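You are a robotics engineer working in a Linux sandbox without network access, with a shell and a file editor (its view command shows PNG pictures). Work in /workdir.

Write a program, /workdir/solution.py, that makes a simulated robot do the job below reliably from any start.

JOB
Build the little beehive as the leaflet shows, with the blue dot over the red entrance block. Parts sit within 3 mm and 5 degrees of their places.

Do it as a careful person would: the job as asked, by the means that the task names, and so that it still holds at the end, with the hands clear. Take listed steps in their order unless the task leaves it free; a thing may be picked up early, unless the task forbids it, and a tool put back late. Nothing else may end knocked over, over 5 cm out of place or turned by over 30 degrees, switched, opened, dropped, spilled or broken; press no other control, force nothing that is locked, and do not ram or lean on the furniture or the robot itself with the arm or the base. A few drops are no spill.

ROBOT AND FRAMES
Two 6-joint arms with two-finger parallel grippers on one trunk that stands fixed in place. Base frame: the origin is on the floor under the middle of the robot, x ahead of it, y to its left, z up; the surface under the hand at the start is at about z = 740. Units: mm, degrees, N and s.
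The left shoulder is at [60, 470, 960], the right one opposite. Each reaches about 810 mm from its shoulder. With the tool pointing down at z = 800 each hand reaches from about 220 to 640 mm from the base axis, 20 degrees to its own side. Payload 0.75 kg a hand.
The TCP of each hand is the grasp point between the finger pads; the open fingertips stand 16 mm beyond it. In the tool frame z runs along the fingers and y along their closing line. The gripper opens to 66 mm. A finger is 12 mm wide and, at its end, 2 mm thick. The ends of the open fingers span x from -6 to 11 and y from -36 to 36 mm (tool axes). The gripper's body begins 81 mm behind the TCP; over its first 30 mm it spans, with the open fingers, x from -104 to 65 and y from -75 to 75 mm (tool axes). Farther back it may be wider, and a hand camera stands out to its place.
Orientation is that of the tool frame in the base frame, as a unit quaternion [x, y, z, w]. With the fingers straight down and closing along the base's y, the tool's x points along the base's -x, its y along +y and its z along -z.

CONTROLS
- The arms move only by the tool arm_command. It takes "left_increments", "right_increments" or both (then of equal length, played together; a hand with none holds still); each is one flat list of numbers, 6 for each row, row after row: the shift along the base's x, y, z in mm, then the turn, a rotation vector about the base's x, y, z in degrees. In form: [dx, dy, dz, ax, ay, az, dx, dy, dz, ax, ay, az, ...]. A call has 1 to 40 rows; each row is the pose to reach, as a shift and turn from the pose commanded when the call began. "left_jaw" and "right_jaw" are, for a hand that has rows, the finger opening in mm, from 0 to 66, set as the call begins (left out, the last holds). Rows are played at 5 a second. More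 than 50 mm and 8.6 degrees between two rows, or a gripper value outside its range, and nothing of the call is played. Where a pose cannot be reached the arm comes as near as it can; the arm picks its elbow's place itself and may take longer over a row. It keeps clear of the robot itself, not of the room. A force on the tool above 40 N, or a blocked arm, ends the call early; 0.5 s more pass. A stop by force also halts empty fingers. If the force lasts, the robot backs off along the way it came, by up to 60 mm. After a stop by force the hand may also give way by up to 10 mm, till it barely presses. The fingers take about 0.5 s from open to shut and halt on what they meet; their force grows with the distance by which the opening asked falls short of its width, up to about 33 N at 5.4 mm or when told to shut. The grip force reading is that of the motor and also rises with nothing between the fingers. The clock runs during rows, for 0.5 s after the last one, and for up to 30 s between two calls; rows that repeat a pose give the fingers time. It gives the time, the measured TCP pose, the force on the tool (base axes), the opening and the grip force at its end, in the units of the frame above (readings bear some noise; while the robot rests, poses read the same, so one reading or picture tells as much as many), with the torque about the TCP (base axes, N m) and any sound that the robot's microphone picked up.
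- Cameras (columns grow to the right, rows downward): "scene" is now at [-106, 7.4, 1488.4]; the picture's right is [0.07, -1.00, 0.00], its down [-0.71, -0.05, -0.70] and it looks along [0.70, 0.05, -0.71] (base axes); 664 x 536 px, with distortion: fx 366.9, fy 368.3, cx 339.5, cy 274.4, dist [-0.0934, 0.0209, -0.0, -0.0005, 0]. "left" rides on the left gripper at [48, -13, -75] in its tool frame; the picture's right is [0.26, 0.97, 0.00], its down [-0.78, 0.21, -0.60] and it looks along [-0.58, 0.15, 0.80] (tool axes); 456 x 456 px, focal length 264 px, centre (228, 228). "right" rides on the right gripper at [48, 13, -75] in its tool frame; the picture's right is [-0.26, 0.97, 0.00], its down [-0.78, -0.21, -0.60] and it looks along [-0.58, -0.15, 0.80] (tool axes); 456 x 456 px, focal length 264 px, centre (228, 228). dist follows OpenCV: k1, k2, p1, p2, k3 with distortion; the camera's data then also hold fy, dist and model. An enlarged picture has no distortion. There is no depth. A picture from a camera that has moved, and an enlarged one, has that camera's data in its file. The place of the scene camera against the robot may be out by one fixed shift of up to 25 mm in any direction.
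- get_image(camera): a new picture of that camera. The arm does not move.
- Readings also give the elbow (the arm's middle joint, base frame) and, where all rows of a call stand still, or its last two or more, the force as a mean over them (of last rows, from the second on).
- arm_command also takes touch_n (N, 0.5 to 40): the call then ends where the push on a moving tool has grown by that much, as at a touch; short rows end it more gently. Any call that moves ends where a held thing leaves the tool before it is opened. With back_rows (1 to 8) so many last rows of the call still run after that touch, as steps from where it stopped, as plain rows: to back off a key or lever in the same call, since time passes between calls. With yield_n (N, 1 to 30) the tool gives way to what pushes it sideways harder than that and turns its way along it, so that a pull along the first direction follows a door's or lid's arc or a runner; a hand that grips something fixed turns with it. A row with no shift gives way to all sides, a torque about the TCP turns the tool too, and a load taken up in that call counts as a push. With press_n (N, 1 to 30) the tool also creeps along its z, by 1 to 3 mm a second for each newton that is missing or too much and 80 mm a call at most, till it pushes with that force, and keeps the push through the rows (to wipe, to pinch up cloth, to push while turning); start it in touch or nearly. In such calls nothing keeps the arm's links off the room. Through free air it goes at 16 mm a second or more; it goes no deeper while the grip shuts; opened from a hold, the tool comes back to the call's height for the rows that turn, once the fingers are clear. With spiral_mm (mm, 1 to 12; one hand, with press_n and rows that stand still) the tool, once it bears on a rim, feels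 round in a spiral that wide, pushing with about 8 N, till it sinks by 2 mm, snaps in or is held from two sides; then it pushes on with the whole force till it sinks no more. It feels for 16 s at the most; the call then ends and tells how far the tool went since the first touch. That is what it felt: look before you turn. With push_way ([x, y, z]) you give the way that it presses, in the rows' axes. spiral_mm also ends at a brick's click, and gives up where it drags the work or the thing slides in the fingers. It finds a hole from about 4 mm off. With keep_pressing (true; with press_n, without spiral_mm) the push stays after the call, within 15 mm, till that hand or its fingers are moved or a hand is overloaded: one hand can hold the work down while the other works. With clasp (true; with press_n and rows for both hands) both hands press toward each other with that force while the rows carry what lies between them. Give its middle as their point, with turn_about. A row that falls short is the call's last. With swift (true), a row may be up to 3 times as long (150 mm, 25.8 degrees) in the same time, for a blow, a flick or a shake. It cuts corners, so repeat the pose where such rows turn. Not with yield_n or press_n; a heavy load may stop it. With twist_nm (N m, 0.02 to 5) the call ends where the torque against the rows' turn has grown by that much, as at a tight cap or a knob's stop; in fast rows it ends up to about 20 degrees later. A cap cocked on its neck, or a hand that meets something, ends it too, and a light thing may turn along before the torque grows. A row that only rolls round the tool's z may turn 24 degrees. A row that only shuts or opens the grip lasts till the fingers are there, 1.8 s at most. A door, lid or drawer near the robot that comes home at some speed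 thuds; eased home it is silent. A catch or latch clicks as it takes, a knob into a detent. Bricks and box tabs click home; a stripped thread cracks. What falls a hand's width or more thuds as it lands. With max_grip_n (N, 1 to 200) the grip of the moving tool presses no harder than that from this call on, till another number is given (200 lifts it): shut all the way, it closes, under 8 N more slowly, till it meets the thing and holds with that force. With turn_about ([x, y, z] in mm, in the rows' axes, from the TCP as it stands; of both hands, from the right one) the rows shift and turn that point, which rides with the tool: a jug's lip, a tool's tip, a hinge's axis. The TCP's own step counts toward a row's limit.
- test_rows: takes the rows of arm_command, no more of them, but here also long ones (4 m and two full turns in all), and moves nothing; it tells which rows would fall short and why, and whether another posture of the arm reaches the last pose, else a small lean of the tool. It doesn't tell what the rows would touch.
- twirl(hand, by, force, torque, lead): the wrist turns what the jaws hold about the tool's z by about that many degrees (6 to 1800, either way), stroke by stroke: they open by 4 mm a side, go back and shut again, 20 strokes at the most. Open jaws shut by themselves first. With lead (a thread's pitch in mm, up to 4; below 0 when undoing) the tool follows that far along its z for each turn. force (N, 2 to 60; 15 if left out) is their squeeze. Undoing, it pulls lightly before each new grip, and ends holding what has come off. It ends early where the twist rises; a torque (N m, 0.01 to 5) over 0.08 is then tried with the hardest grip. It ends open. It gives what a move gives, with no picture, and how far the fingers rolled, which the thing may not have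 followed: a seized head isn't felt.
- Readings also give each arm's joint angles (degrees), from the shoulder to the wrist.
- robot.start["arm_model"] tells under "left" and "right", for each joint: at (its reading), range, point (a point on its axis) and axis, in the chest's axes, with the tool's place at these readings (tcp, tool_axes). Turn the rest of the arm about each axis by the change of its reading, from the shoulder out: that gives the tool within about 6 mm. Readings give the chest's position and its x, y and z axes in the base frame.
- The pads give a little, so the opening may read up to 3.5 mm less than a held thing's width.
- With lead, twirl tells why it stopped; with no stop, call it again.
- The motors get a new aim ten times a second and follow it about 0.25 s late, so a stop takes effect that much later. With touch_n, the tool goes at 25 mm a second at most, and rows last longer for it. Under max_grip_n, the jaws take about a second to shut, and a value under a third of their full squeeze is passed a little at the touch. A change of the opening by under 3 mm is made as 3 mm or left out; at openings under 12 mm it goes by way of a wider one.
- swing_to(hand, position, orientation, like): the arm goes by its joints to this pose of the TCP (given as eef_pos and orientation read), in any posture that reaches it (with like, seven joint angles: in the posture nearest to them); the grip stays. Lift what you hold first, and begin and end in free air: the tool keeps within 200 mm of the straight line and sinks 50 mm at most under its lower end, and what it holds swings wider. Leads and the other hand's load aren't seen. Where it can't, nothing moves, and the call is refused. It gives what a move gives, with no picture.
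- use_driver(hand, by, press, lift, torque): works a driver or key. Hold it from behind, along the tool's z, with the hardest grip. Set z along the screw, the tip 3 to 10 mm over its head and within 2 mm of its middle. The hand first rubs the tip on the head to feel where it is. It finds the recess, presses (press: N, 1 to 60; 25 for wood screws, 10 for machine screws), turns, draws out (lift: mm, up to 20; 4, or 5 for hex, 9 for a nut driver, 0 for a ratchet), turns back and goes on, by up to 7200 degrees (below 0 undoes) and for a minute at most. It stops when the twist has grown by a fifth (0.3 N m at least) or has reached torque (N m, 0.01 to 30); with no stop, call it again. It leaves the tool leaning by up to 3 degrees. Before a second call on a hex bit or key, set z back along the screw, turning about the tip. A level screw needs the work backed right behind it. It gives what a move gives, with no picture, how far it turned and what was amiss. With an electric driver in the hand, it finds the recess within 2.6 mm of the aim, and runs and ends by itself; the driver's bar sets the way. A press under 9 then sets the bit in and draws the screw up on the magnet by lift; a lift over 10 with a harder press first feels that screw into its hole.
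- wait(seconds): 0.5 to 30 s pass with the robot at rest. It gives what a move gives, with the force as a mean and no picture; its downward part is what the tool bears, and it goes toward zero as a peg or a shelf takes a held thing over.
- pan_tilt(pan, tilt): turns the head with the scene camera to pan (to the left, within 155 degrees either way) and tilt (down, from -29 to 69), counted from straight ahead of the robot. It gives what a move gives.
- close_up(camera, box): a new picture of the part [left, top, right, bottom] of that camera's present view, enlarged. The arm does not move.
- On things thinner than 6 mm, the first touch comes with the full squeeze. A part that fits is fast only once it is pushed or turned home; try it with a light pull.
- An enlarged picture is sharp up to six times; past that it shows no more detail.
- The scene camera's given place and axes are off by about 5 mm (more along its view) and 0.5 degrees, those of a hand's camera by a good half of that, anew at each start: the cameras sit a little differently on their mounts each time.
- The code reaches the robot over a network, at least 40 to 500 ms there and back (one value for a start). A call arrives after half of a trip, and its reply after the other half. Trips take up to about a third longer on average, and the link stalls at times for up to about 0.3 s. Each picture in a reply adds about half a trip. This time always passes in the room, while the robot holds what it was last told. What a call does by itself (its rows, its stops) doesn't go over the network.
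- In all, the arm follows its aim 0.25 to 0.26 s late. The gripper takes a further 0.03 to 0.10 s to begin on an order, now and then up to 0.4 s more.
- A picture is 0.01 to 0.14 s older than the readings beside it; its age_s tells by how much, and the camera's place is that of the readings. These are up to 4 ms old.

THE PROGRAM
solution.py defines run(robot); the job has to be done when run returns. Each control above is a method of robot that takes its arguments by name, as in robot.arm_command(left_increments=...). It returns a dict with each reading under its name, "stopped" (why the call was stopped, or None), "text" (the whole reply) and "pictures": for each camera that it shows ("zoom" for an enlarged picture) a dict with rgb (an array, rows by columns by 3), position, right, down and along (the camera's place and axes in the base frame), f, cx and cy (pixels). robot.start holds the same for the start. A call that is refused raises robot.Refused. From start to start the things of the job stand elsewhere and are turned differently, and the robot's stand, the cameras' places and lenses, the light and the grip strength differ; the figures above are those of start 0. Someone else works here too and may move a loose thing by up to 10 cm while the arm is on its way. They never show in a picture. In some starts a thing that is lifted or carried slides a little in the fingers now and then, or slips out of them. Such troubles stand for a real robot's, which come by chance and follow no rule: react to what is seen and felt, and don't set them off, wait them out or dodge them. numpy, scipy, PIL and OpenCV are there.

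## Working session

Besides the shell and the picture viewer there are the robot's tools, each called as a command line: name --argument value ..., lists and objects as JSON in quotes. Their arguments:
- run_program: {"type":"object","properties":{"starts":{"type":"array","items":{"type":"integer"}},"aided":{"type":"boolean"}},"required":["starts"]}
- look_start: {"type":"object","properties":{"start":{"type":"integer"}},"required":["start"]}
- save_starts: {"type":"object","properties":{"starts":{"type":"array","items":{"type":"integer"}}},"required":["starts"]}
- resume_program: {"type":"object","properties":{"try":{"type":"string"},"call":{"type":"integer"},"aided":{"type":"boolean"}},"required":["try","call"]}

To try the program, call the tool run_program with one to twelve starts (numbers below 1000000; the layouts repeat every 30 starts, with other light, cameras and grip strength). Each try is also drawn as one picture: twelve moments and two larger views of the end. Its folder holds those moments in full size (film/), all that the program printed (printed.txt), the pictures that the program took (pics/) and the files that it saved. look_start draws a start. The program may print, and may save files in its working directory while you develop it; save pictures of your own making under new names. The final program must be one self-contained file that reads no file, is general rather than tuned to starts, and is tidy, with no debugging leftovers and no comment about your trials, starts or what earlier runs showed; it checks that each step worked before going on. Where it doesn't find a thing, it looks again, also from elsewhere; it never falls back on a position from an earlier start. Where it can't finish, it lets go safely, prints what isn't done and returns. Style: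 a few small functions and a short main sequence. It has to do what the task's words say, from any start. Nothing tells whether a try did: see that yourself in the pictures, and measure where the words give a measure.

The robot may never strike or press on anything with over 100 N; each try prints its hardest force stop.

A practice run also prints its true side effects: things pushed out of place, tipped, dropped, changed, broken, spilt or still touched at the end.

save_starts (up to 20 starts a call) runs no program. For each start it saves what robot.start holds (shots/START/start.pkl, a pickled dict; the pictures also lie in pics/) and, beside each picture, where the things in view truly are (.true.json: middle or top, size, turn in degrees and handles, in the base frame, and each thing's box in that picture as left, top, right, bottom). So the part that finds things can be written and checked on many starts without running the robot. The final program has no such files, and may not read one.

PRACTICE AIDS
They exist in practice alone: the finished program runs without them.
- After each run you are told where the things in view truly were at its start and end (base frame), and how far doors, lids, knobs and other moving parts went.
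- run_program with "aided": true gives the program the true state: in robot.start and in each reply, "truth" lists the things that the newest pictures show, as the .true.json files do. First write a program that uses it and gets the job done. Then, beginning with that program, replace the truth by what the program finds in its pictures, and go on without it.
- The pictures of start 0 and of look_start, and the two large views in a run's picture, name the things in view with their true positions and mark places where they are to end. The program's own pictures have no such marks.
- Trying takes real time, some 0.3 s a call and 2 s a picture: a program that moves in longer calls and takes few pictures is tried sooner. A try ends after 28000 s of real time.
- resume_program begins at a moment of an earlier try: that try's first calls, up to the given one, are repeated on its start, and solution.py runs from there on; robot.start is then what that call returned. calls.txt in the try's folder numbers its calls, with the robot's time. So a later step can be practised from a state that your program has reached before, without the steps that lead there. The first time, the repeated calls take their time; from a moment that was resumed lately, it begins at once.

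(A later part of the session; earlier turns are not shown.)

```bash
cd /workdir && cat src/h_skill.py src/i_main.py
```

```text
# ---------------------------------------------------------------- looking

ON_TABLE = np.array([1, 1, 0.05, 0.02, 0.02, 0.5])
IN_SLOT = np.array([1, 1, 0.3, 0.3, 1, 0.5])
IN_HAND = np.array([1, 0.15, 1, 0.5, 1.2, 0.4])
LOOKOUTS = [((400, 360, 1040), 60, 30), ((330, 140, 1030), 10, 40), ((390, 200, 1040), -110, 30),
            ((330, 120, 1020), 180, 20), ((500, 150, 1050), -80, 25), ((540, 400, 1050), -60, 25)]
SEEN, WELL_SEEN, CLEARLY_SEEN = 0.35, 0.5, 0.62


class Rig:
    """The robot, and the things of the job."""

    def __init__(self, robot):
        self.world = world = World()
        self.arms = [Arm(robot, world, name) for name in ('left', 'right')]
        world.add('trunk', parent=self.arms[0].base)
        for arm in self.arms[::-1]:
            arm.swing_to_rest()
        robot.pan_tilt(pan=5, tilt=52)
        picture = robot.get_image(camera='scene')['pictures']['scene']
        turn = Rotation.from_matrix(np.transpose([picture[k] for k in ('right', 'down', 'along')])).as_rotvec(degrees=True)
        self.scene = Camera(robot, 'scene', world.add('eye', pose(picture['position'], turn), None, (11, 11, 13, 0.5, 0.5, 0.5)))
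        self.things = {name: world.add(name, NOWHERE, None, np.zeros(6))
                       for name in ('roof', 'feeder', 'leaflet', 'box', 'rack', 'floor', 'board', 'block')}
        self.things['screen'] = world.add('screen', RACK_SLOTS['screen'][0] @ ry(2), self.things['rack'], 2 * IN_SLOT)
        self.frames = [world.add('frame', T, self.things['rack'], IN_SLOT) for T in RACK_SLOTS['frame']]
        self.ground, self.setbacks, self.troubles = None, 0, (Trouble, robot.Refused)

    def other(self, arm):
        return self.arms[arm is self.arms[0]]

    def holder(self, part):
        return next((arm for arm in self.arms if arm.load is part), None)

    def around(self, part):
        """Shape and pose of everything but the arms and this part."""
        return self.world.others(part, *[arm.links[0] for arm in self.arms])

    def loose(self):
        return [body for body in (*self.things.values(), *self.frames) if body.parent is None]

    def stand_of(self, part):
        return next(body for body in self.loose() if part.rides_on(body))


def outline_of(*bodies):
    return np.vstack([apply(body.pose, body.shape.points) for body in bodies])


def views_of(points, cameras, margin=25):
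    return [view for view in (camera.view(points, margin) for camera in cameras) if view]


def track(world, views, body, spread, frame=None):
    """Fit a body that should be near its believed place, and farther off if it is not. Gives its support."""
    start, results = world.state(), []
    for factor, doubt in ((1, 0), (3, 0.02), (8, 0.05)):
        world.restore(start)
        world.loosen(body, factor * spread, frame)
        results.append((fit(world, views, world.riders(body)) - doubt, world.state()))
        if results[-1][0] > CLEARLY_SEEN:
            break
    borne, state = max(results, key=lambda result: result[0])
    world.restore(state if borne > SEEN else start)
    return borne


def go_to_lookout(arm, lookout):
    (x, y, z), heading, tilt = lookout
    travel(arm, Reach(arm).angles(tool((x, y * arm.side, z), heading * arm.side, tilt)))


def retire(arm):
    if np.abs(arm.angles - arm.rest).max() > 5:
        travel(arm, arm.rest)


def open_wide(arm):
    if arm.opening < WIDE - 5:
        arm.grip(WIDE)


def vantages(rig):
    """The scene camera with both arms out of its way, then the cameras of the free hands from place to place."""
    for arm in rig.arms:
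        retire(arm)
    yield rig.scene
    for arm in rig.arms:
        for lookout in () if arm.load else LOOKOUTS[3:] + LOOKOUTS[:3]:
            go_to_lookout(arm, lookout)
            open_wide(arm)
            yield arm.camera
        retire(arm)


def dot_is_wrong(world, view, box):
    """Whether the view shows the blue dot on the box's back, or none on its front."""
    spots, eye = apply(box.pose, [(0, -66, 45), (0, 66, 45)]), view.camera.pose[:3, 3]
    pixels = view.project(spots)[0]
    seen = view.shows(pixels) & (cast(world.others(), eye, unit(spots - eye))[0] > norm(spots - eye, axis=1))
    red, _, blue = lookup(view.smooth, pixels).T
    return (seen & ((blue > 1.4 * red) != (True, False))).any()


def spot(rig, camera, view, body):
    """Look for a body all over one view, and make sure of it in an enlarged one."""
    world, yaws = rig.world, range(-130, -49, 10) if body.name == 'leaflet' else range(0, 360, 12)
    if locate(world, view, body, [rz(yaw) for yaw in yaws]) > 0.15:
        views, turns = views_of(outline_of(*world.riders(body)), [camera]), [0, 180] if body.name == 'floor' else [0]
        if body.name == 'box' and any(dot_is_wrong(world, near, body) for near in views):
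            turns = [180]
        if best_fit(world, views, body, [body.pose @ rz(turn) for turn in turns], 6 * ON_TABLE) > SEEN:
            return True
    world.put(body, NOWHERE)
    return False


def find_standing(rig, body):
    return any(spot(rig, camera, camera.view(), body) for camera in vantages(rig))


def find_fallen(rig, part):
    """Look for a part that may lie any way up: with the scene camera, then closer and with the hands' cameras too."""
    world, start, hunch = rig.world, rig.world.state(), part.pose
    free, cameras = [arm for arm in rig.arms if not arm.load], [rig.scene, *[arm.camera for arm in rig.arms]]
    for spread in (70, 150):
        for arm in free:
            retire(arm)
        locate_fallen(world, views_of(outline_of(part), cameras[:1], 2 * spread), part, spread, [hunch])
        for _ in range(2):
            for arm in free:
                travel(arm, viewpoint(rig, arm, outline_of(part)))
                open_wide(arm)
            borne = locate_fallen(world, views_of(outline_of(part), cameras, spread), part, spread / 2, [hunch, part.pose])
            if borne > WELL_SEEN and abs(leeway([(part.shape, part.pose)], world.others(part), 30)) < 3.5:
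                if not part.parent and room([(part.shape, part.pose)], solids_of(world.riders(rig.things['floor']))) < 3:
                    world.put(part, part.pose, rig.things['floor'])
                return True
        world.restore(start)
    return False


def find(rig, body):
    searches = [find_standing] * (body.name not in RACK_SLOTS and not rig.holder(body))
    searches.insert(not (body.fell or rig.setbacks), find_fallen)
    hunch, parent = body.pose, rig.holder(body) and body.parent
    for search in searches if body.name in HOLDS and hunch[2, 3] > 0 else [find_standing]:
        rig.world.put(body, hunch, parent)
        if search(rig, body):
            body.lost = False
            return
    rig.world.put(body, hunch, parent)
    raise Trouble(f'the {body.name} is nowhere to be seen')


def best_of_three(world, views, bodies):
    start, results = world.state(), []
    for _ in range(3):
        results.append((fit(world, views, bodies), world.state()))
        world.restore(start)
    world.restore(max([(0.45, start), *results], key=lambda result: result[0])[1])


def calibrate(rig, arm):
    """Learn where the hand camera sits from the fingers, and the arm's errors from the things on the table."""
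    postures, views = [], []
    for lookout in LOOKOUTS[:4]:
        go_to_lookout(arm, lookout)
        postures.append(arm.angles)
        views.append(arm.camera.view())
    best_of_three(rig.world, views, arm.fingers[:2])
    for angles, view in zip(postures, views):
        arm.assume(angles)
        best_of_three(rig.world, [view], [b for b in (*rig.things.values(), *rig.frames) if b.name != 'leaflet'])
    retire(arm)


def survey(rig):
    view = rig.scene.view()
    rig.world.table = table_top(view, colour_labels(view))
    missing = [body for body in rig.loose() if not spot(rig, rig.scene, view, body)]
    for arm in rig.arms:
        calibrate(rig, arm)
    for body in missing:
        find(rig, body)
    rig.ground = safe_ground(rig.world.table, rig.loose())


def review(rig):
    """Find anew whatever was lost or no longer stands where it did."""
    view = rig.scene.view()
    for body in rig.loose():
        edges = edges_of(rig.world, [view], rig.world.riders(body))
        body.lost |= sum(map(len, edges)) > body.shape.radius / 2 and support(edges) < 0.25
    for body in sorted(rig.world.solids, key=attrgetter('fell')):
        if body.lost:
            find(rig, body)


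def follow(world, views, body, spread, frame=None):
    if track(world, views, body, spread, frame) < SEEN:
        body.lost = True
        raise Trouble(f'the {body.name} is not where it was')


def watch_load(arm, views, factor):
    """See how the part lies in the fingers."""
    follow(arm.world, views, arm.load, factor * IN_HAND, arm.hand.pose @ PAD)


def watch_part(rig, part, cameras):
    """See where a part is, whether it stands on the table, sits in something or is held."""
    views = views_of(outline_of(part), cameras)
    if rig.holder(part):
        return watch_load(rig.holder(part), views, 1.5)
    follow(rig.world, views, rig.stand_of(part), ON_TABLE)
    if part.parent or part.fell:
        follow(rig.world, views, part, IN_SLOT)


# ---------------------------------------------------------------- handling

FEELERS = np.array([(0, 0), (0, 0), (1, 1), (-1, -1), (0, 0), (1, -1), (-1, 1), (0, 0), (2, 2), (-2, -2), (2, -2), (-2, 2)]) * 0.8


def make_way(arm, solids):
    if room(Reach(arm).solids(arm.angles), solids, 60) < 60:
        retire(arm)


def swept(visit, part, T, lift):
    """What the arm and the part take up on a visit to pose T."""
    reach, grip = visit.reach, visit.grasp.local
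    return [solid for U in stations(reach.arm, part, T, grip, lift)
            for solid in (*reach.limbs(reach.angles(U)), *fingers_at(U, WIDE), (part.shape, U @ inv(grip)))]


def close_on(rig, arm, part, grasp, jaw):
    """Bring the open hand to the part, steered by the cameras, and take hold of it."""
    cameras, expected = [arm.camera, rig.scene], part.pose
    travel(arm, Reach(arm).angles(part.pose @ grasp.local @ BACK))
    arm.grip(jaw)
    for back, tolerance in ((22, 2.5), (0, 1.1)):
        watch_part(rig, part, cameras)
        if apart(expected, part.pose, 15, 10) > 1:
            raise Trouble(f'the {part.name} has moved')
        arm.settle(part.pose @ grasp.local @ move(z=-back), tolerance)
    arm.grip(0)
    if not grasp.width - 4 < arm.opening < grasp.width + 3:
        raise Trouble(f'the {arm.name} hand missed the {part.name}')
    arm.load, arm.held_width = part, arm.opening
    rig.world.put(part, part.pose, arm.hand)
    rig.world.loosen(part, (0.7, 1, 0.7, 2, 1, 1.5), arm.hand.pose @ PAD)


def let_go(arm, jaw):
    arm.load = None
    arm.grip(min(jaw, WIDE))
    arm.line(arm.hand.pose @ BACK)


def lift_out(arm):
    """Raise the load till it is clear of all that stands close by."""
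    part, T, lift = arm.load, arm.load.pose, lift_for(arm.world, arm.load, arm.load.pose)
    for height in np.arange(lift, 3, -45)[::-1]:
        arm.line(hover(arm, part, T, inv(part.local), height), 7, free=height == lift)
    arm.settle(hover(arm, part, T, inv(part.local), max(lift, 0)), 5)


def pick(rig, part, visit):
    arm = visit.reach.arm
    make_way(rig.other(arm), swept(visit, part, part.pose, lift_for(rig.world, part, part.pose)))
    close_on(rig, arm, part, visit.grasp, visit.jaw)
    lift_out(arm)


def hand_over(rig, part, meeting, visit):
    giver, taker = rig.holder(part), visit.reach.arm
    angles = Reach(giver).angles(meeting @ inv(part.local))
    make_way(taker, Reach(giver).solids(angles))
    travel(giver, angles)
    watch_part(rig, part, [giver.camera, rig.scene])
    close_on(rig, taker, part, visit.grasp, min(visit.grasp.width + max(PLAYS), WIDE))
    let_go(giver, giver.opening + 14)


def look_at_seat(rig, arm, seat, factor):
    """See with all three cameras how the held part stands to its seat."""
    lower = apply(seat.pose(max(0, seat.height(arm.load) - 50)), arm.load.shape.points)
    views = views_of(np.vstack([outline_of(arm.load), lower]), [arm.camera, rig.other(arm).camera, rig.scene])
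    if seat.on:
        follow(rig.world, views, rig.stand_of(seat.on), 0.5 * ON_TABLE)
    watch_load(arm, views, factor)


def sink(arm, seat, offset):
    """Lower the part in short steps, aiming deeper where it rubs, till it catches or is home. Tells whether it is home."""
    lag, height = 0, seat.height(arm.load)
    while True:
        gate = max(g for g in (*seat.gates, -np.inf) if g < height + 1.5)
        goal = max(gate - 5 if height < gate + 8 else max(gate + 4, height - 16), -1.5)
        arm.line(move(z=-lag) @ seat.aim(arm, goal, offset), 3.5, free=False)
        height = seat.height(arm.load)
        lag = max(0, lag + height - goal)
        if (goal < 0 and height < 2) or lag > (3 if abs(height - gate) < 2 else 12):
            return height < 2


def centre(arm, seat):
    """Where the part has come down beside the middle of its seat, raise it a little and set it down again."""
    offset = np.zeros(2)
    for tolerance in (1.2, 1.3, 1.5, 1.7):
        if norm(seat.miss(arm.load)[:2]) > tolerance:
            arm.line(seat.aim(arm, 4, offset), 3.5, free=False)
            offset -= 0.5 * seat.miss(arm.load)[:2]
            arm.line(seat.aim(arm, -1.5, offset), 2.5, free=False)
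            offset -= 0.3 * seat.miss(arm.load)[:2]


def insert(rig, arm, seat):
    """Lower the part into its seat. Where it catches, raise it a little, look again and feel round."""
    part, height = arm.load, seat.gates[0] + 6
    look_at_seat(rig, arm, seat, 2)
    arm.settle(seat.aim(arm, max(height, seat.height(part))), 2)
    for count, offset in enumerate(FEELERS):
        arm.line(seat.aim(arm, height), 5, free=count == 0)
        if not offset.any():
            look_at_seat(rig, arm, seat, 1)
        if height > seat.gates[0] + 2:
            arm.settle(seat.aim(arm, height - 1.5, offset))
        if sink(arm, seat, offset):
            return centre(arm, seat)
        height = seat.height(part) + 6
    raise Trouble(f'the {part.name} does not go into its place')


def place(rig, part, visit):
    arm, seat, lift = visit.reach.arm, visit.seat, lift_for(rig.world, part, visit.seat.pose())
    watcher, solids = rig.other(arm), swept(visit, part, seat.pose(), lift)
    points = apply(seat.pose(seat.gates[0] + 7), part.shape.points)
    travel(watcher, viewpoint(rig, watcher, points, [solid for solid in solids if solid[0] is not part.shape]))
    open_wide(watcher)
    travel(arm, Reach(arm).angles(seat.aim(arm, lift)))
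    insert(rig, arm, seat)
    rig.world.put(part, part.pose, seat.on)
    rig.world.loosen(part, (1.5, 1.5, 1.5, 1, 1, 1))
    let_go(arm, visit.jaw)
    watch_part(rig, part, [arm.camera, watcher.camera, rig.scene])


def fallen(rig, part):
    """Where the part would come to rest if it fell straight down."""
    T, obstacles = part.pose, rig.around(part)
    while leeway([(part.shape, move(z=-3) @ T)], obstacles, 0) > -2:
        T = move(z=-3) @ T
    return T


def withdraw(rig, arm):
    """Take the hand out of whatever it was doing, with its load if it still has one."""
    if arm.load:
        return lift_out(arm)
    if room(fingers_at(arm.hand.pose, arm.opening), rig.world.others(arm.links[0]), 40) < 40:
        let_go(arm, max(arm.opening + LEAST_PLAY, 14))
    retire(arm)


def recover(rig):
    for arm in rig.arms:
        arm.read(arm.robot.wait(seconds=0.5))
        if arm.load and not arm.holds():
            rig.world.put(arm.load, fallen(rig, arm.load))
            arm.load.lost = arm.load.fell = True
            arm.load = None
    for arm in sorted(rig.arms, key=lambda arm: arm.load is not None):
        withdraw(rig, arm)


# ---------------------------------------------------------------- the job

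class Step:
    """One of some like parts is to sit on another body; all but the box may face either way."""

    def __init__(self, parts, on, local, gates):
        self.parts, self.fitted, self.tries = parts, None, 0
        self.seats = [Seat(on, local @ rz(turn), gates) for turn in ([0] if parts[0].name == 'box' else [0, 180])]

    def misfit(self, part):
        middle = move(*part.shape.middle)
        return min(apart(seat.pose() @ middle, part.pose @ middle, 3, 4.6) for seat in self.seats)

    def is_done(self):
        limit = 1.5 if self.fitted else min(0.72 + 0.05 * self.tries, 1)
        self.fitted = next((part for part in self.parts if self.misfit(part) < limit and not part.lost), None)
        return self.fitted is not None


def leaflet_steps(rig):
    things = {name: [body] for name, body in rig.things.items()}
    floor, box = rig.things['floor'], rig.things['box']
    return [Step(things['block'], floor, move(0, -57.5, 23.8), [16]),
            Step(things['box'], floor, move(z=39.7), [12]),
            Step(things['screen'], box, move(50, 0, -16), [108, 83]),
            Step(things['feeder'], box, move(74.5, 0, -16), [126, 100]),
            *[Step(rig.frames, box, move(x, 0, 5.8), [26, 7]) for x in (-80, 32, -52, 4, -24)],
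            Step(things['board'], box, move(z=105), [5]),
            Step(things['roof'], box, move(z=95), [20])]


def handiest(rig, parts, seats):
    """Of some like parts the one to take next, and the plan for it."""
    options = []
    strays = sorted((part for part in parts if part.parent is not rig.things['rack']), key=lambda part: not rig.holder(part))
    for part in strays[:1] or parts:
        if all(plan.cost > 5.5 for _, plan in options):
            options += [(part, plan) for plan in [choose_plan(rig, part, seats)] if plan]
    return min(options, key=lambda option: option[1].cost) if options else clearing_plan(rig, part, seats)


def carry(rig, part, plan):
    if not rig.holder(part):
        pick(rig, part, plan.take)
    for meeting, visit in plan.passes:
        hand_over(rig, part, meeting, visit)
    place(rig, part, plan.leave)


def free_hands(rig, but=()):
    """Set down what the hands hold, unless it is one of these parts."""
    for arm in rig.arms:
        if arm.load and arm.load not in but:
            carry(rig, *handiest(rig, [arm.load], list(islice(free_seats(rig, arm.load, []), 10))))


def build(rig, steps):
    """Work on the first step that is not done, till none is left or one has been tried too often."""
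    step, shaken = steps[0], False
    while step.tries < 9:
        try:
            if shaken:
                recover(rig)
            review(rig)
            left = [step for step in steps if not step.is_done()]
            if not left:
                return
            step, rig.setbacks = left[0], max(0, left[0].tries - 2)
            parts = [part for part in step.parts if all(part is not other.fitted for other in steps)]
            free_hands(rig, parts)
            carry(rig, *handiest(rig, parts, step.seats))
            shaken = False
        except rig.troubles as trouble:
            print(f'Setback: {trouble}.')
            shaken = True
        step.tries += 1


def run(robot):
    rig = Rig(robot)
    steps = leaflet_steps(rig)
    try:
        survey(rig)
        build(rig, steps)
    except rig.troubles as trouble:
        print(f'Giving up: {trouble}.')
    for tidy in (recover, free_hands, recover):
        with suppress(*rig.troubles):
            tidy(rig)
    left = [step.parts[0].name for step in steps if not step.is_done()]
    print(f'Not in place: {", ".join(left)}.' if left else 'The hive is built.')
```

```bash
cd /workdir && cat build.sh ev.sh lg.sh dev_tail.py dev_drops.py ov.py rp.py ed.py
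```

```text
#!/bin/bash
# build.sh [python list of step indices | None | final]
cd /workdir
cat src/?_*.py > solution.py
if [ "$1" != final ]; then
echo "_ONLY = ${1:-None}" >> solution.py
echo "_TRACED = 'survey calibrate find find_fallen spot choose_plan clearing_plan pick close_on hand_over place look_at_seat insert let_go viewpoint travel recover review'" >> solution.py
cat dev_tail.py dev_extra.py >> solution.py
fi
python -c "import ast;ast.parse(open('solution.py').read())" && wc -l solution.py
#!/bin/bash
# ev.sh run : only the unusual events
for d in /workdir/runs/$1*; do echo "== $(basename $d) $(tail -2 $d/printed.txt | tr '\n' ' ')"; grep -E 'SINK \w+ False|SEATED \w+ False|SETBACK|Traceback|DROP|REFUSED|sound|heard|> find |= locate_fallen|= track \w+ 0\.[0-3]' $d/log.txt | sed -E 's/ +/ /g; s/\[ /[/g; s/ \]/]/g' | cut -c1-${2:-200} | head -${3:-30}; done
#!/bin/bash
# lg.sh run from to [all]
f=$(ls -d /workdir/runs/*$1)/log.txt
if [ -z "$4" ]; then awk -v a=${2:-0} -v b=${3:-99999} '$1+0>=a && $1+0<=b' $f | grep -v -E 'NEWKEYS|\. [lr] 2 \[|> travel|< sink 1|settled' ; else awk -v a=$2 -v b=$3 '$1+0>=a && $1+0<=b' $f | grep -v NEWKEYS; fi | sed -E 's/ +/ /g; s/\[ /[/g; s/ \]/]/g' | cut -c1-260


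# ================================================================ development only
import zlib as _zlib, time as _time, pickle as _pickle, traceback as _tb, os as _os, functools as _ft
np.set_printoptions(precision=1, suppress=True, linewidth=200)
_S = dict(depth=0, n=0, truth=[], rig=None, t=0, pic=0, log=None, shots=0)
def _log(*a):
    if _S['log'] is None: _S['log'] = open(_DIR + 'log.txt', 'w', buffering=1)
    print(f"{_S['n']:4d} {_S['t']:5.0f} " + ' ' * _S['depth'] + ' '.join(str(x) for x in a), file=_S['log'])
_DIR = ''
_print = print
def print(*a, **k):
    if 'file' not in k and str(a[0]).startswith('Setback'): return _log('SETBACK', *a)
    _print(*a, **k)
class _Robot:
    def __init__(s, r):
        s.r, s.start, s.Refused, s.rec = r, r.start, r.Refused, []
        s.rec.append(('start', {}, r.start))
    def __getattr__(s, name):
        def call(**kw):
            try: reply = getattr(s.r, name)(**kw)
            except s.Refused as e:
                _log('REFUSED', name, e); s.rec.append((name, kw, str(e))); raise
            _S['n'] += 1; _S['t'] = reply.get('time', _S['t'])
            if reply.get('truth') and reply.get('pictures'): _S['truth'] = reply['truth']
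            keep = {k: v for k, v in reply.items() if k not in ('pictures', 'text')}
            if reply.get('pictures'):
                keep['pictures'] = {k: dict(p, rgb=None, sum=int(p['rgb'].sum())) for k, p in reply['pictures'].items()}
                for p in reply['pictures'].values(): p['n'] = _S['n']
            s.rec.append((name, kw, keep))
            if name == 'arm_command':
                for h in ('left', 'right'):
                    if h + '_increments' in kw:
                        r = np.reshape(kw[h + '_increments'], (-1, 6))
                        extra = {k: v for k, v in kw.items() if 'increments' not in k}
                        _log('.', h[0], len(r), r[-1], extra or '', 'at', reply[h + '_eef_pos'], 'F', reply[h + '_contact_force'], 'op', reply[h + '_opening'], reply[h + '_finger_force'],
                             reply['stopped'] or '', *[f'{k}={v}' for k, v in reply.items() if 'sound' in k or 'heard' in k])
            elif name != 'close_up': _log('.', name, reply.get('stopped') or '')
            new = set(reply) - _S.setdefault('keys', set(s.start) | {'truth'})
            new = {k for k in new if 'times' not in k and 'allow' not in k and 'mean' not in k}
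            if new: _S['keys'] |= new; _log('NEWKEYS', {k: reply[k] for k in new})
            return reply
        return call
def _p(T):
    return f"{T[:3,3]} {Rotation.from_matrix(T[:3,:3]).as_euler('xyz',degrees=True)}"
def _name(x):
    if isinstance(x, (Body, Arm, Camera)): return x.name
    if isinstance(x, (int, float, np.floating)): return f'{x:.2f}'
    if isinstance(x, str): return x
    if isinstance(x, list) and x and isinstance(x[0], Body): return x[0].name
    if isinstance(x, Grasp): return f'G({x.width},{apply(x.local@PAD,(0,0,0))},tilt {np.degrees(np.arcsin(x.local[2,0])):.0f},side {np.degrees(np.arcsin(x.local[2,1])):.0f})'
    if isinstance(x, Visit): return f'V({x.reach.arm.name} {x.cost:.1f} {_name(x.grasp)})'
    if isinstance(x, Plan): return f'P({x.cost:.1f} {_name(x.take)} {" ".join(_p(m) + _name(v) for m, v in x.passes) or _name(x.leave)} {_p(x.leave.seat.pose())})'
    return ''
def _trace(fn):
    @_ft.wraps(fn)
    def w(*a, **k):
        _log('>', fn.__name__, *filter(None, map(_name, a))); _S['depth'] += 1; t = _time.process_time()
        try: r = fn(*a, **k)
        except Exception as e:
            _log('!', fn.__name__, repr(e)); raise
        finally: _S['depth'] -= 1
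        if _name(r) or _time.process_time() - t > 5: _log('<', fn.__name__, _name(r), f'cpu {_time.process_time()-t:.1f}')
        return r
    return w
_View_init = View.__init__
def _vi(s, picture, camera):
    _View_init(s, picture, camera); s.n = picture.get('n', 0)
View.__init__ = _vi
def _shot(world, views, bodies, tag):
    if not views: return
    _S.setdefault('snaps', []).append(dict(n=_S['n'], views=[(v.n, v.camera.pose) for v in views], solids=[(b.name, b.pose) for b in world.solids]))
def _true(body):
    c = [t for t in (_S['truth']['things'] if isinstance(_S['truth'], dict) else _S['truth']) if t['name'].endswith(body.name)]
    if not c: return ''
    t = min(c, key=lambda t: norm(np.array(t['centre']) - body.middle))
    return f"TRUE d={np.array(t['centre'])-body.middle} yaw {t['yaw']} tilt {t['tilt']} z {t['foot_top_z']}"
def _event(world, views, body, fn, args):
    B = list({id(x): x for x in world.unsure + world.solids}.values()); ix = {id(x): k for k, x in enumerate(B)}
    ev = dict(n=_S['n'], fn=fn, body=ix[id(body)], views=[(v.n, ix[id(v.camera)]) for v in views], args=args[:2], truth=_S['truth'], table=world.table if fn == 'locate_fallen' else None,
              bodies=[(x.name, x.local, ix.get(id(x.parent)), x.slot) for x in B], cov=_zlib.compress(np.triu(world.covariance).tobytes(), 1))
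    _S.setdefault('events', []).append(ev); return ev
def _seen(fn):
    def w(world, views, body, *a, **k):
        before = body.pose; ev = _event(world, views, body, fn.__name__, a); r = fn(world, views, body, *a, **k); ev['result'] = r
        views = views if isinstance(views, list) else [views]
        _log('=', fn.__name__, body.name, f'{r:.2f}', [round(float(support(edges_of(world, [v], world.riders(body)))), 2) for v in views], _p(body.pose), 'd', twist(inv(before) @ body.pose), _true(body))
        _shot(world, views, [b for b in world.solids if b.shape.materials[0] != ROBOT or 'finger' in b.name], fn.__name__)
        return r
    return w
for _n in _TRACED.split():
    if _n in globals(): globals()[_n] = _trace(globals()[_n])
track, best_fit, locate_fallen = _seen(track), _seen(best_fit), _seen(locate_fallen)
_fit = fit
def fit(world, views, bodies):
    import sys
    r = _fit(world, views, bodies)
    if sys._getframe(1).f_code.co_name not in ('track', 'fits_from'):
        _log('= fit', len(bodies), f'{r:.2f}'); _shot(world, views, [b for b in world.solids if b.shape.materials[0] != ROBOT or 'finger' in b.name], 'fit')
    return r
_settle = Arm.settle
def _st(s, T, *a, **k):
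    _settle(s, T, *a, **k); _log('settled', twist(inv(T) @ s.hand.pose).round(2).tolist(), 'q', s.angles)
Arm.settle = _st
_play = Arm.play
def _pl(s, path, free=True, **k):
    r = dict(n=_S['n'], arm=s.name, start=s.angles, cmd0=s.command, goal=path[-1], before=path[max(0, len(path) - 4)], rows=len(path), sag=s.sag, fric=s.friction, free=free, opts=k, load=s.load and s.load.name)
    _play(s, path, free, **k); _S.setdefault('plays', []).append(dict(r, cmd=s.command, end=s.angles))
Arm.play = _pl
_centre = centre
def centre(arm, seat):
    a, n = seat.miss(arm.load), _S['n']; _centre(arm, seat)
    if _S['n'] > n: _log('CENTRE', arm.load.name, (_S['n'] - n) // 2, a, seat.miss(arm.load))
_sink = sink
def sink(arm, seat, offset):
    a = twist(inv(seat.pose()) @ arm.load.pose); r = _sink(arm, seat, offset)
    _log('SINK', arm.load.name, bool(r), offset, 'from', a, 'to', twist(inv(seat.pose()) @ arm.load.pose)); return r
_carry = carry
def carry(rig, part, plan):
    _carry(rig, part, plan); m = move(*part.shape.middle); t = twist(inv(plan.leave.seat.pose() @ m) @ part.pose @ m)
    _log('SEATED', part.name, bool(max(norm(t[:3]) / 2.3, norm(t[3:]) / 3.5) < 1) if plan.leave.seat.on else 'aside', t, _true(part))
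_Rig_init = Rig.__init__
def _ri(s, robot):
    _S['rig'] = s; _Rig_init(s, robot)
Rig.__init__ = _ri
_steps = leaflet_steps
def leaflet_steps(rig):
    return [s for k, s in enumerate(_steps(rig)) if _ONLY is None or k in _ONLY]
_run = run
def run(robot):
    r = _Robot(robot); t = _time.process_time()
    try: _run(r)
    except Exception:
        _log(_tb.format_exc()); print(_tb.format_exc()[-400:])
    finally:
        rig = _S['rig']
        if rig and hasattr(rig, 'frames'):
            for arm in rig.arms: _log(arm.name, 'errors', Reach(arm).errors, 'base', twist(inv(arm.nominal) @ arm.base.local), 'sag', arm.sag.round(2).tolist(), 'fric', arm.friction.round(2).tolist())
            for b in (*rig.things.values(), *rig.frames): _log('END', b.name, _p(b.pose), 'rel', _p(inv(rig.things['floor'].pose) @ b.pose))
        _pickle.dump(_S.get('plays', []), open(_DIR + 'plays.pkl', 'wb'))
        _pickle.dump(_S.get('events', []), open(_DIR + 'events.pkl', 'wb'))
        _pickle.dump(r.rec, open(_DIR + 'rec.pkl', 'wb'))
        _pickle.dump(list({s['n']: s for s in _S.get('snaps', [])}.values()), open(_DIR + 'snaps.pkl', 'wb'))
        print('calls', _S['n'], 'time', _S['t'], 'cpu', round(_time.process_time() - t))
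_DROPS = dict(block=(1, 45), box=(0, 50), screen=(0, 90), feeder=(0, 50), frame=(1, 110), board=(0, 45), roof=(0, 60))
_pick, _send = pick, Arm.send
def pick(rig, part, visit):
    r = _S.setdefault('rnd', np.random.default_rng(int(abs(rig.things['leaflet'].pose[1, 3]) * 1e4)))
    chance, rows = _DROPS[part.name]
    _S['fuse'] = r.integers(5, rows) if not part.fell and r.random() < chance else 10 ** 9
    _pick(rig, part, visit)
def _sd(s, commands, **k):
    if s.load and not k:
        if _S['fuse'] < len(commands):
            n, _S['fuse'] = _S['fuse'], 10 ** 9
            _send(s, commands[:n + 1]); load, s.load = s.load, None
            _log('DROP', load.name, _p(load.pose))
            _send(s, commands[n:n + 1] * 3, **{s.name + '_jaw': min(66, s.opening + 14)}); _send(s, commands[n:n + 1] * 3, **{s.name + '_jaw': 0.0})
            s.load = load; raise Trouble('practice drop')
        _S['fuse'] -= len(commands)
    _send(s, commands, **k)
Arm.send = _sd
exec(open('/workdir/dv.py').read())
def snap_world(s,P):
    w=World(); B=[w.add(n,T,None) for n,T in s['solids']]; V=[]
    for n,T in s['views']:
        v=View(load(P[n]),w.add('eye',T)); v.n=n; V.append(v)
    return w,V
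if __name__=='__main__':
    run=glob.glob('/workdir/runs/*'+sys.argv[1])[0]; S=pickle.load(open(run+'/snaps.pkl','rb')); P=pics_of(sys.argv[1]); ims=[]
    for n in sys.argv[2:]:
        raw=n.endswith('r'); s=min(S,key=lambda s:abs(s['n']-int(n.rstrip('r')))); w,V=snap_world(s,P)
        E=[] if raw else edges_of(w,V,[b for b in w.solids if b.shape.materials[0]!=ROBOT or 'finger' in b.name])
        for v in V:
            im=overlay(v,E); im=cv2.resize(im,None,fx=456/len(im),fy=456/len(im),interpolation=cv2.INTER_AREA)[:456]
            cv2.putText(im,str(v.n),(4,16),0,.5,(255,255,0),1,cv2.LINE_AA); ims.append(im)
    rows=[[]]
    for i in ims:
        if sum(c.shape[1] for c in rows[-1])+i.shape[1]>1600: rows.append([])
        rows[-1].append(i)
    rows=[np.hstack(r) for r in rows]; W=max(r.shape[1] for r in rows)
    Image.fromarray(np.vstack([np.pad(r,((0,0),(0,W-r.shape[1]),(0,0))) for r in rows])).save('/workdir/pics/a.png')
exec(open('/workdir/dv.py').read())
import zlib
class FakeRobot:
    def __init__(s, rec): s.rec=rec; s.start=rec[0][2]; s.k=0; s.Refused=KeyError
    def __getattr__(s,name):
        def call(**kw):
            s.k+=1; r=s.rec[s.k][2]
            if r.get('pictures'): r=dict(r,pictures={k:dict(p,rgb=np.zeros((536,664,3),np.uint8)) for k,p in r['pictures'].items()})
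            return r
        return call
def rig_at(run, n=10**9, which=-1):
    d=glob.glob('/workdir/runs/*'+run)[0]; rec=pickle.load(open(d+'/rec.pkl','rb')); evs=pickle.load(open(d+'/events.pkl','rb'))
    rec=[r for r in rec if isinstance(r[2],dict)]
    ev=[e for e in evs if e['n']<=n]; ev=[e for e in ev if e['n']==ev[-1]['n']][which]
    rig=Rig(FakeRobot(rec)); w=rig.world
    last=[r for _,_,r in rec[:ev['n']+1] if 'left_eef_pos' in r][-1]
    for a in rig.arms: a.read(last)
    B=list({id(x):x for x in w.unsure+w.solids}.values())
    for b,(name,local,parent,slot) in zip(B,ev['bodies']):
        assert b.name==name; b.local=local; b.parent=None if parent is None else B[parent]
    C=np.frombuffer(zlib.decompress(ev['cov'])).reshape(len(w.covariance),-1); w.covariance=C+np.triu(C,1).T
    for a in rig.arms:
        a.load=next((b for b in (*rig.things.values(),*rig.frames) if b.parent is a.hand),None); a.held_width=a.opening
    s=int(run.split('start')[1])%30
    w.table=pickle.load(open('/workdir/tables.pkl','rb'))[s]; rig.ground=safe_ground(w.table,[Body(n,T,None) for n,T in truth(s)])
    rig.ev,rig.B,rig.rec=ev,B,rec
    return rig
NAME={id(v):k for k,v in SHAPES.items()}
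def worst(solids,obs):
    r=[(room([a],[b]),NAME[id(a[0])],NAME[id(b[0])]) for a in solids for b in obs]+[(headroom([a]),NAME[id(a[0])],'table') for a in solids]
    m=min(r); return f'{m[0]:.1f} {m[1]}/{m[2]}'
def gd(v):
    G=v.grasp.local; return f"{v.reach.arm.name[0]} {apply(G@PAD,(0,0,0)).round()} z{G[:3,2].round(1)} t{np.degrees(np.arcsin(G[2,0])):.0f} w{v.grasp.width:.0f} c{v.cost:.1f}"
def sub(f,a,b):
    f='/workdir/'+f; s=open(f).read(); assert s.count(a)==1,(f,a,s.count(a)); open(f,'w').write(s.replace(a,b))
def span(f,a,b,new):
    f='/workdir/'+f; s=open(f).read(); i=s.index(a); j=s.index(b,i) if b else len(s); open(f,'w').write(s[:i]+new+s[j:])
```

```bash
cd /workdir && ./ev.sh 014_start53 170 60; ./ev.sh 014_start56 170 60
```

```text
== 014_start53 Not in place: block, box, frame, frame, frame, frame, frame. calls 128 time 474.2 cpu 219 
 46 169 DROP block [445.3 86.1 816.4] [0.7 -3. -169.2]
 48 172 SETBACK Setback: practice drop.
 56 195 > find block
 57 195 = locate_fallen block 0.68 [0.68] [422.4 95.2 769.1] [18.8 -0.8 158.9] d [21.5 -14.9 -9. 16.5 -3.4 -31.7] TRUE d=[-12.4 -17.5 -3.5] yaw -22.0 tilt 18 z [764.0, 78
 63 219 = locate_fallen block 0.46 [0.68, 0.64, 0.07] [425.2 95.8 765.8] [-17.6 0.3 -21.3] d [-2.5 -2.5 -2.6 0.7 2. 179.6] TRUE d=[-15.1 -18. -0.2] yaw -22.0 tilt 18 z [7
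 68 248 = locate_fallen block 0.46 [0.69, 0.65, 0.07] [425.3 95.9 765.7] [-17.4 0.2 -21.3] d [0.1 0.2 -0.1 0.1 -0.1 -0.] TRUE d=[-15.2 -18. -0.1] yaw -22.0 tilt 18 z [764
 71 283 = locate_fallen block 0.69 [0.69] [420.3 95.2 772.] [16.7 -2.2 159.5] d [23.7 -15.2 -6.3 14.1 -4.1 -30.9] TRUE d=[-10.3 -17.2 -6.4] yaw -22.0 tilt 18 z [764.0, 78
 72 297 SETBACK Setback: the left arm: stopped in row 31 (left hand): the force on the tool passed its limit at 40 N (the readings are from after the stop); the commanded
 76 306 > find block
 77 306 = locate_fallen block 0.69 [0.69] [422.6 95.6 769.1] [-16.7 0.7 -21.1] d [-2.2 -1.9 -2.3 2.1 0. 179.] TRUE d=[-12.5 -17.6 -3.5] yaw -22.0 tilt 18 z [764.0, 783.0]
 78 322 SETBACK Setback: the left arm: stopped in row 31 (left hand): the force on the tool passed its limit at 40 N (the readings are from after the stop); the commanded
 82 331 > find box
 84 331 > find block
 85 331 = locate_fallen block 0.71 [0.71] [424.7 95.8 766.3] [-16.9 0.4 -21.3] d [1.8 1.8 -2.4 -0.2 -0.1 -0.3] TRUE d=[-14.5 -17.9 -0.7] yaw -22.0 tilt 18 z [764.0, 783.0
 86 354 SETBACK Setback: the left arm: stopped in row 28 (left hand): the force on the tool passed its limit at 43 N (the readings are from after the stop); the commanded
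 90 363 > find box
 93 365 > find block
 94 365 = locate_fallen block 0.59 [0.59] [413.1 93.6 780.5] [-18.3 2.5 -19.9] d [-10.2 -10. 11.6 -1.4 1.6 1.9] TRUE d=[-3.2 -15.8 -14.8] yaw -22.0 tilt 18 z [764.0, 783.
 95 388 SETBACK Setback: the left arm: stopped in row 29 (left hand): the force on the tool passed its limit at 42 N (the readings are from after the stop); the commanded
 99 397 > find roof
 102 399 > find box
 105 404 > find floor
 107 404 > find block
 108 404 = locate_fallen block 0.71 [0.71] [423.5 72.8 769.1] [-13.9 -0. -16.2] d [17.5 -11.8 -15. 4.4 -3.5 2.9] TRUE d=[-13. -17.6 -3.6] yaw -17.0 tilt 16 z [764.0, 783.
 109 430 SETBACK Setback: the left arm: stopped in row 22 (left hand): the force on the tool passed its limit at 51 N (the readings are from after the stop); the commande
 113 437 > find block
 115 439 = locate_fallen block 0.73 [0.73] [425.8 72.6 766.] [-13.9 -0.3 -16.4] d [2.2 1.2 -2.9 -0. -0.2 -0.2] TRUE d=[-15.3 -18.4 -0.5] yaw -17.0 tilt 15 z [764.0, 783.0
 115 439 REFUSED arm_command row 14 steps farther than a row can; nothing moved
 115 439 SETBACK Setback: row 14 steps farther than a row can; nothing moved.
 119 452 > find block
 121 453 = locate_fallen block 0.66 [0.66] [418.1 71.4 775.] [-15.5 1.2 -15.9] d [-7. -5.3 8. -1.7 1.3 0.8] TRUE d=[-7.8 -17.4 -9.5] yaw -17.0 tilt 15 z [764.0, 783.0]
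 122 467 SETBACK Setback: the left arm: stopped in row 24 (left hand): the force on the tool passed its limit at 51 N (the readings are from after the stop); the commande
 124 470 REFUSED arm_command row 15 steps farther than a row can; nothing moved
 124 470 SETBACK Setback: row 15 steps farther than a row can; nothing moved.
 126 472 REFUSED arm_command row 15 steps farther than a row can; nothing moved
 128 474 REFUSED arm_command row 15 steps farther than a row can; nothing moved
== 014_start56 Not in place: frame, frame, frame, frame, frame. calls 167 time 618.1 cpu 229 
 57 199 DROP block [363.3 3.5 785.9] [-0.1 0.1 -89.5]
 59 202 SETBACK Setback: practice drop.
 66 221 > find block
 67 221 = locate_fallen block 0.66 [0.66] [341.2 3.1 797.6] [121.8 -1.7 91.4] d [-0. -22.3 33.6 -0.1 -155.6 -86.6] TRUE d=[22.2 -1.4 -21.5] yaw 90.0 tilt 0 z [764.0, 779.
 73 246 = locate_fallen block 0.61 [0.58, 0.62, 0.59] [362.9 3.4 763.5] [-0.2 0.3 -89.9] d [-1.2 -17.5 36.4 -0.8 155.6 86.9] TRUE d=[7.1 -1.4 0.7] yaw 90.0 tilt 0 z [764.
 124 417 DROP frame [289. -2.6 886.] [-1. 0.2 0.1]
 125 419 . r 3 [0. 0. 0. -0. 0. -0.] {'right_jaw': 32.8} at [290.5, -52.1, 973.5] F [0.4, -0.3, 0.5] op 32.8 0.1 heard=thud
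 125 419 NEWKEYS {'heard': 'thud'}
 126 421 SETBACK Setback: practice drop.
 130 430 > find frame
 131 430 = locate_fallen frame 0.13 [0.14] [344.3 141.2 980.5] [170.1 0.3 -173.5] d [55.9 139.5 241.9 -9.8 178.7 17.1] TRUE d=[-50.6 -215.9 -138.3] yaw 0.0 tilt 82 z [729
 138 468 = locate_fallen frame 0.35 [0.25, 0.27, 0.57] [379.8 53. 831.4] [-12.5 0. 175.4] d [-24.4 -115.9 131.3 176.5 17.1 2.8] TRUE d=[-85.9 -108. -89.2] yaw 0.0 tilt 82
 143 506 = locate_fallen frame 0.24 [0.26, 0.24, 0.19] [446. 46.7 840.8] [-169.4 72.9 95.4] d [-66.4 -1.1 9.4 -73.1 70.6 64.3] TRUE d=[-148.1 -64.1 -34.1] yaw 0.0 tilt 82
 146 549 = locate_fallen frame 0.09 [0.09] [85.8 132.8 1220.4] [31.5 -7.5 37.] d [-204.1 128.2 479.9 33.7 2.3 37.9] TRUE d=[195.7 -174.1 -471.5] yaw 0.0 tilt 82 z [729.0,
 149 586 SETBACK Setback: the right arm: stopped in row 36 (right hand): the force on the tool passed its limit at 40 N (the readings are from after the stop) (hand on th
 151 590 REFUSED arm_command row 1 steps farther than a row can; nothing moved
 151 590 SETBACK Setback: row 1 steps farther than a row can; nothing moved.
 153 593 REFUSED arm_command row 1 steps farther than a row can; nothing moved
 153 593 SETBACK Setback: row 1 steps farther than a row can; nothing moved.
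 155 597 REFUSED arm_command row 1 steps farther than a row can; nothing moved
 155 597 SETBACK Setback: row 1 steps farther than a row can; nothing moved.
 157 600 REFUSED arm_command row 1 steps farther than a row can; nothing moved
 157 600 SETBACK Setback: row 1 steps farther than a row can; nothing moved.
 159 604 REFUSED arm_command row 1 steps farther than a row can; nothing moved
 159 604 SETBACK Setback: row 1 steps farther than a row can; nothing moved.
 161 607 REFUSED arm_command row 1 steps farther than a row can; nothing moved
 161 607 SETBACK Setback: row 1 steps farther than a row can; nothing moved.
 163 611 REFUSED arm_command row 1 steps farther than a row can; nothing moved
 163 611 SETBACK Setback: row 1 steps farther than a row can; nothing moved.
 165 615 REFUSED arm_command row 1 steps farther than a row can; nothing moved
 167 618 REFUSED arm_command row 1 steps farther than a row can; nothing moved
```

```bash
cd /workdir && awk '$1+0>=56 && $1+0<=78' runs/014_start53/log.txt | sed -E 's/ +/ /g; s/\[ /[/g; s/ \]/]/g' | cut -c1-520 | grep -v NEWKEYS; echo; awk '$1+0>=146 && $1+0<=151' runs/014_start56/log.txt | sed -E 's/ +/ /g; s/\[ /[/g; s/ \]/]/g' | cut -c1-520
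```

```text
 56 195 > find block
 56 195 > find_fallen block
 57 195 = best_fit block 0.68 [0.68] [422.4 95.2 769.1] [18.8 -0.8 158.9] d [21.5 -14.9 -9. 16.5 -3.4 -31.7] TRUE d=[-12.4 -17.5 -3.5] yaw -22.0 tilt 18 z [764.0, 783.0]
 57 195 = locate_fallen block 0.68 [0.68] [422.4 95.2 769.1] [18.8 -0.8 158.9] d [21.5 -14.9 -9. 16.5 -3.4 -31.7] TRUE d=[-12.4 -17.5 -3.5] yaw -22.0 tilt 18 z [764.0, 783.0]
 57 195 > viewpoint left
 57 195 > travel left
 58 211 . l 25 [156.7 -299.5 -116.7 -36. 40.2 74.] at [439.3, 223.8, 973.4] F [-7.8, 3.5, -0.9] op 14.0 0.0 
 59 212 . l 3 [-1. 2.3 1.8 0.1 -0.4 -0.1] {'left_jaw': 66.0} at [439.7, 223.8, 973.3] F [-0.5, 0.5, -1.3] op 65.9 0.0 
 59 212 > viewpoint right
 59 212 > travel right
 60 219 . r 27 [137.6 469.7 -110.4 32. 44.6 -74.5] at [422.2, -54.1, 975.8] F [-9.9, -8.1, -1.4] op 65.9 0.0 
 63 219 = best_fit block 0.46 [0.68, 0.64, 0.07] [425.2 95.8 765.8] [-17.6 0.3 -21.3] d [-2.5 -2.5 -2.6 0.7 2. 179.6] TRUE d=[-15.1 -18. -0.2] yaw -22.0 tilt 18 z [764.0, 783.0]
 63 219 = locate_fallen block 0.46 [0.68, 0.64, 0.07] [425.2 95.8 765.8] [-17.6 0.3 -21.3] d [-2.5 -2.5 -2.6 0.7 2. 179.6] TRUE d=[-15.1 -18. -0.2] yaw -22.0 tilt 18 z [764.0, 783.0]
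 63 219 > viewpoint left
 63 219 > travel left
 64 247 . l 2 [6.1 2.2 11.9 -1.1 -2.3 0.2] at [442.6, 224.4, 976.8] F [0.4, -1.2, -4.7] op 65.9 0.0 
 64 247 > viewpoint right
 64 247 > travel right
 65 248 . r 2 [8.1 -3.6 20.1 1.8 -2.6 -0.5] at [427.7, -52.7, 981.9] F [-2.2, -0.7, -6.0] op 65.9 0.1 
 68 248 = best_fit block 0.46 [0.69, 0.65, 0.07] [425.3 95.9 765.7] [-17.4 0.2 -21.3] d [0.1 0.2 -0.1 0.1 -0.1 -0.] TRUE d=[-15.2 -18. -0.1] yaw -22.0 tilt 18 z [764.0, 783.0]
 68 248 = locate_fallen block 0.46 [0.69, 0.65, 0.07] [425.3 95.9 765.7] [-17.4 0.2 -21.3] d [0.1 0.2 -0.1 0.1 -0.1 -0.] TRUE d=[-15.2 -18. -0.1] yaw -22.0 tilt 18 z [764.0, 783.0]
 68 248 > travel left
 69 278 . l 18 [-161.1 295.1 102.4 37.9 -38.9 -73.2] at [287.4, 518.1, 1095.2] F [6.5, 0.3, 3.6] op 65.9 0.0 
 69 278 > travel right
 70 283 . r 21 [-145.1 -467.4 91.8 -36. -43.5 73.4] at [288.9, -518.7, 1096.2] F [6.5, 0.7, 4.2] op 65.9 0.0 
 71 283 = best_fit block 0.69 [0.69] [420.3 95.2 772.] [16.7 -2.2 159.5] d [23.7 -15.2 -6.3 14.1 -4.1 -30.9] TRUE d=[-10.3 -17.2 -6.4] yaw -22.0 tilt 18 z [764.0, 783.0]
 71 283 = locate_fallen block 0.69 [0.69] [420.3 95.2 772.] [16.7 -2.2 159.5] d [23.7 -15.2 -6.3 14.1 -4.1 -30.9] TRUE d=[-10.3 -17.2 -6.4] yaw -22.0 tilt 18 z [764.0, 783.0]
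 71 283 > viewpoint left
 71 283 > travel left
 72 297 . l 36 [199.4 -384.6 -286.1 -27.8 101.4 144.8] at [502.9, 151.8, 901.2] F [3.9, -1.3, -1.3] op 65.9 0.0 stopped in row 31 (left hand): the force on the tool passed its limit at 40 N (the readings are from after the stop); the commanded pose is now the measured one
 72 297 ! travel Trouble('the left arm: stopped in row 31 (left hand): the force on the tool passed its limit at 40 N (the readings are from after the stop); the commanded pose is now the measured one')
 72 297 ! find_fallen Trouble('the left arm: stopped in row 31 (left hand): the force on the tool passed its limit at 40 N (the readings are from after the stop); the commanded pose is now the measured one')
 72 297 ! find Trouble('the left arm: stopped in row 31 (left hand): the force on the tool passed its limit at 40 N (the readings are from after the stop); the commanded pose is now the measured one')
 72 297 ! review Trouble('the left arm: stopped in row 31 (left hand): the force on the tool passed its limit at 40 N (the readings are from after the stop); the commanded pose is now the measured one')
 72 297 SETBACK Setback: the left arm: stopped in row 31 (left hand): the force on the tool passed its limit at 40 N (the readings are from after the stop); the commanded pose is now the measured one.
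 72 297 > recover
 73 298 . wait 
 74 299 . wait 
 74 299 > travel left
 75 306 . l 32 [-216.8 370.3 189.5 43.2 -90.6 -123.] at [289.1, 520.5, 1097.6] F [6.4, 0.4, 3.5] op 65.9 0.1 
 75 306 > review
 76 306 > find block
 76 306 > find_fallen block
 77 306 = best_fit block 0.69 [0.69] [422.6 95.6 769.1] [-16.7 0.7 -21.1] d [-2.2 -1.9 -2.3 2.1 0. 179.] TRUE d=[-12.5 -17.6 -3.5] yaw -22.0 tilt 18 z [764.0, 783.0]
 77 306 = locate_fallen block 0.69 [0.69] [422.6 95.6 769.1] [-16.7 0.7 -21.1] d [-2.2 -1.9 -2.3 2.1 0. 179.] TRUE d=[-12.5 -17.6 -3.5] yaw -22.0 tilt 18 z [764.0, 783.0]
 77 306 > viewpoint left
 77 306 > travel left
 78 322 . l 36 [195.1 -378.1 -295.3 25.7 -98.7 -147.9] at [497.9, 158.6, 901.0] F [3.3, -2.0, -0.8] op 65.9 0.0 stopped in row 31 (left hand): the force on the tool passed its limit at 40 N (the readings are from after the stop); the commanded pose is now the measured one
 78 322 ! travel Trouble('the left arm: stopped in row 31 (left hand): the force on the tool passed its limit at 40 N (the readings are from after the stop); the commanded pose is now the measured one')
 78 322 ! find_fallen Trouble('the left arm: stopped in row 31 (left hand): the force on the tool passed its limit at 40 N (the readings are from after the stop); the commanded pose is now the measured one')
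 78 322 ! find Trouble('the left arm: stopped in row 31 (left hand): the force on the tool passed its limit at 40 N (the readings are from after the stop); the commanded pose is now the measured one')
 78 322 ! review Trouble('the left arm: stopped in row 31 (left hand): the force on the tool passed its limit at 40 N (the readings are from after the stop); the commanded pose is now the measured one')
 78 322 SETBACK Setback: the left arm: stopped in row 31 (left hand): the force on the tool passed its limit at 40 N (the readings are from after the stop); the commanded pose is now the measured one.
 78 322 > recover

 146 549 = best_fit frame 0.09 [0.09] [85.8 132.8 1220.4] [31.5 -7.5 37.] d [-204.1 128.2 479.9 33.7 2.3 37.9] TRUE d=[195.7 -174.1 -471.5] yaw 0.0 tilt 82 z [729.0, 855.0]
 146 549 = locate_fallen frame 0.09 [0.09] [85.8 132.8 1220.4] [31.5 -7.5 37.] d [-204.1 128.2 479.9 33.7 2.3 37.9] TRUE d=[195.7 -174.1 -471.5] yaw 0.0 tilt 82 z [729.0, 855.0]
 146 549 > viewpoint left
 146 549 > travel left
 147 575 . l 40 [-96. -485.2 222.1 -97.8 -25. -61.8] at [193.8, 33.1, 1311.3] F [-4.5, 6.7, -4.0] op 65.6 0.1 
 148 578 . l 11 [-59. -34.6 49.8 -12.5 9.6 -6.5] at [134.8, -2.5, 1361.2] F [-3.0, 8.4, -4.4] op 65.6 0.1 
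 148 578 > viewpoint right
 148 578 > travel right
 149 586 . r 40 [-294.1 626.9 222.6 93.9 -2.9 68.1] at [182.3, 62.1, 1272.1] F [1.7, 4.0, 2.2] op 66.0 0.0 stopped in row 36 (right hand): the force on the tool passed its limit at 40 N (the readings are from after the stop) (hand on the other arm); the commanded pose is now the measured one
 149 586 NEWKEYS {'stopped in row 36 (right hand)': 'the force on the tool passed its limit at 40 N (the readings are from after the stop) (hand on the other arm); the commanded pose is now the measured one', 'stops so far': '1, the hardest at 40 N', 'right hand out of reach, approached as far as the arm can': 'row 35 (row 35: the arm would meet the other arm; short by 7.0 mm and 1.0 degrees)'}
 149 586 ! travel Trouble('the right arm: stopped in row 36 (right hand): the force on the tool passed its limit at 40 N (the readings are from after the stop) (hand on the other arm); the commanded pose is now the measured one')
 149 586 ! find_fallen Trouble('the right arm: stopped in row 36 (right hand): the force on the tool passed its limit at 40 N (the readings are from after the stop) (hand on the other arm); the commanded pose is now the measured one')
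 149 586 ! find Trouble('the right arm: stopped in row 36 (right hand): the force on the tool passed its limit at 40 N (the readings are from after the stop) (hand on the other arm); the commanded pose is now the measured one')
 149 586 ! review Trouble('the right arm: stopped in row 36 (right hand): the force on the tool passed its limit at 40 N (the readings are from after the stop) (hand on the other arm); the commanded pose is now the measured one')
 149 586 SETBACK Setback: the right arm: stopped in row 36 (right hand): the force on the tool passed its limit at 40 N (the readings are from after the stop) (hand on the other arm); the commanded pose is now the measured one.
 149 586 > recover
 150 588 . wait 
 151 590 . wait 
 151 590 > travel left
 151 590 REFUSED arm_command row 1 steps farther than a row can; nothing moved
 151 590 ! travel Refused('row 1 steps farther than a row can; nothing moved')
 151 590 ! recover Refused('row 1 steps farther than a row can; nothing moved')
 151 590 SETBACK Setback: row 1 steps farther than a row can; nothing moved.
 151 590 > recover
```

```bash
cd /workdir && ls runs/014_start53 runs/014_start53/pics | head -30; python ov.py 014_start53 63 63r
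```

```text
runs/014_start53:
calls.txt
events.pkl
film
film.png
log.txt
pics
plays.pkl
printed.txt
rec.pkl
snaps.pkl
solution.py

runs/014_start53/pics:
000_left.json
000_left.png
000_right.json
000_right.png
000_scene.json
000_scene.png
004_scene.json
004_scene.png
005_zoom.json
005_zoom.png
006_zoom.json
006_zoom.png
008_zoom.json
008_zoom.png
009_zoom.json
009_zoom.png
```

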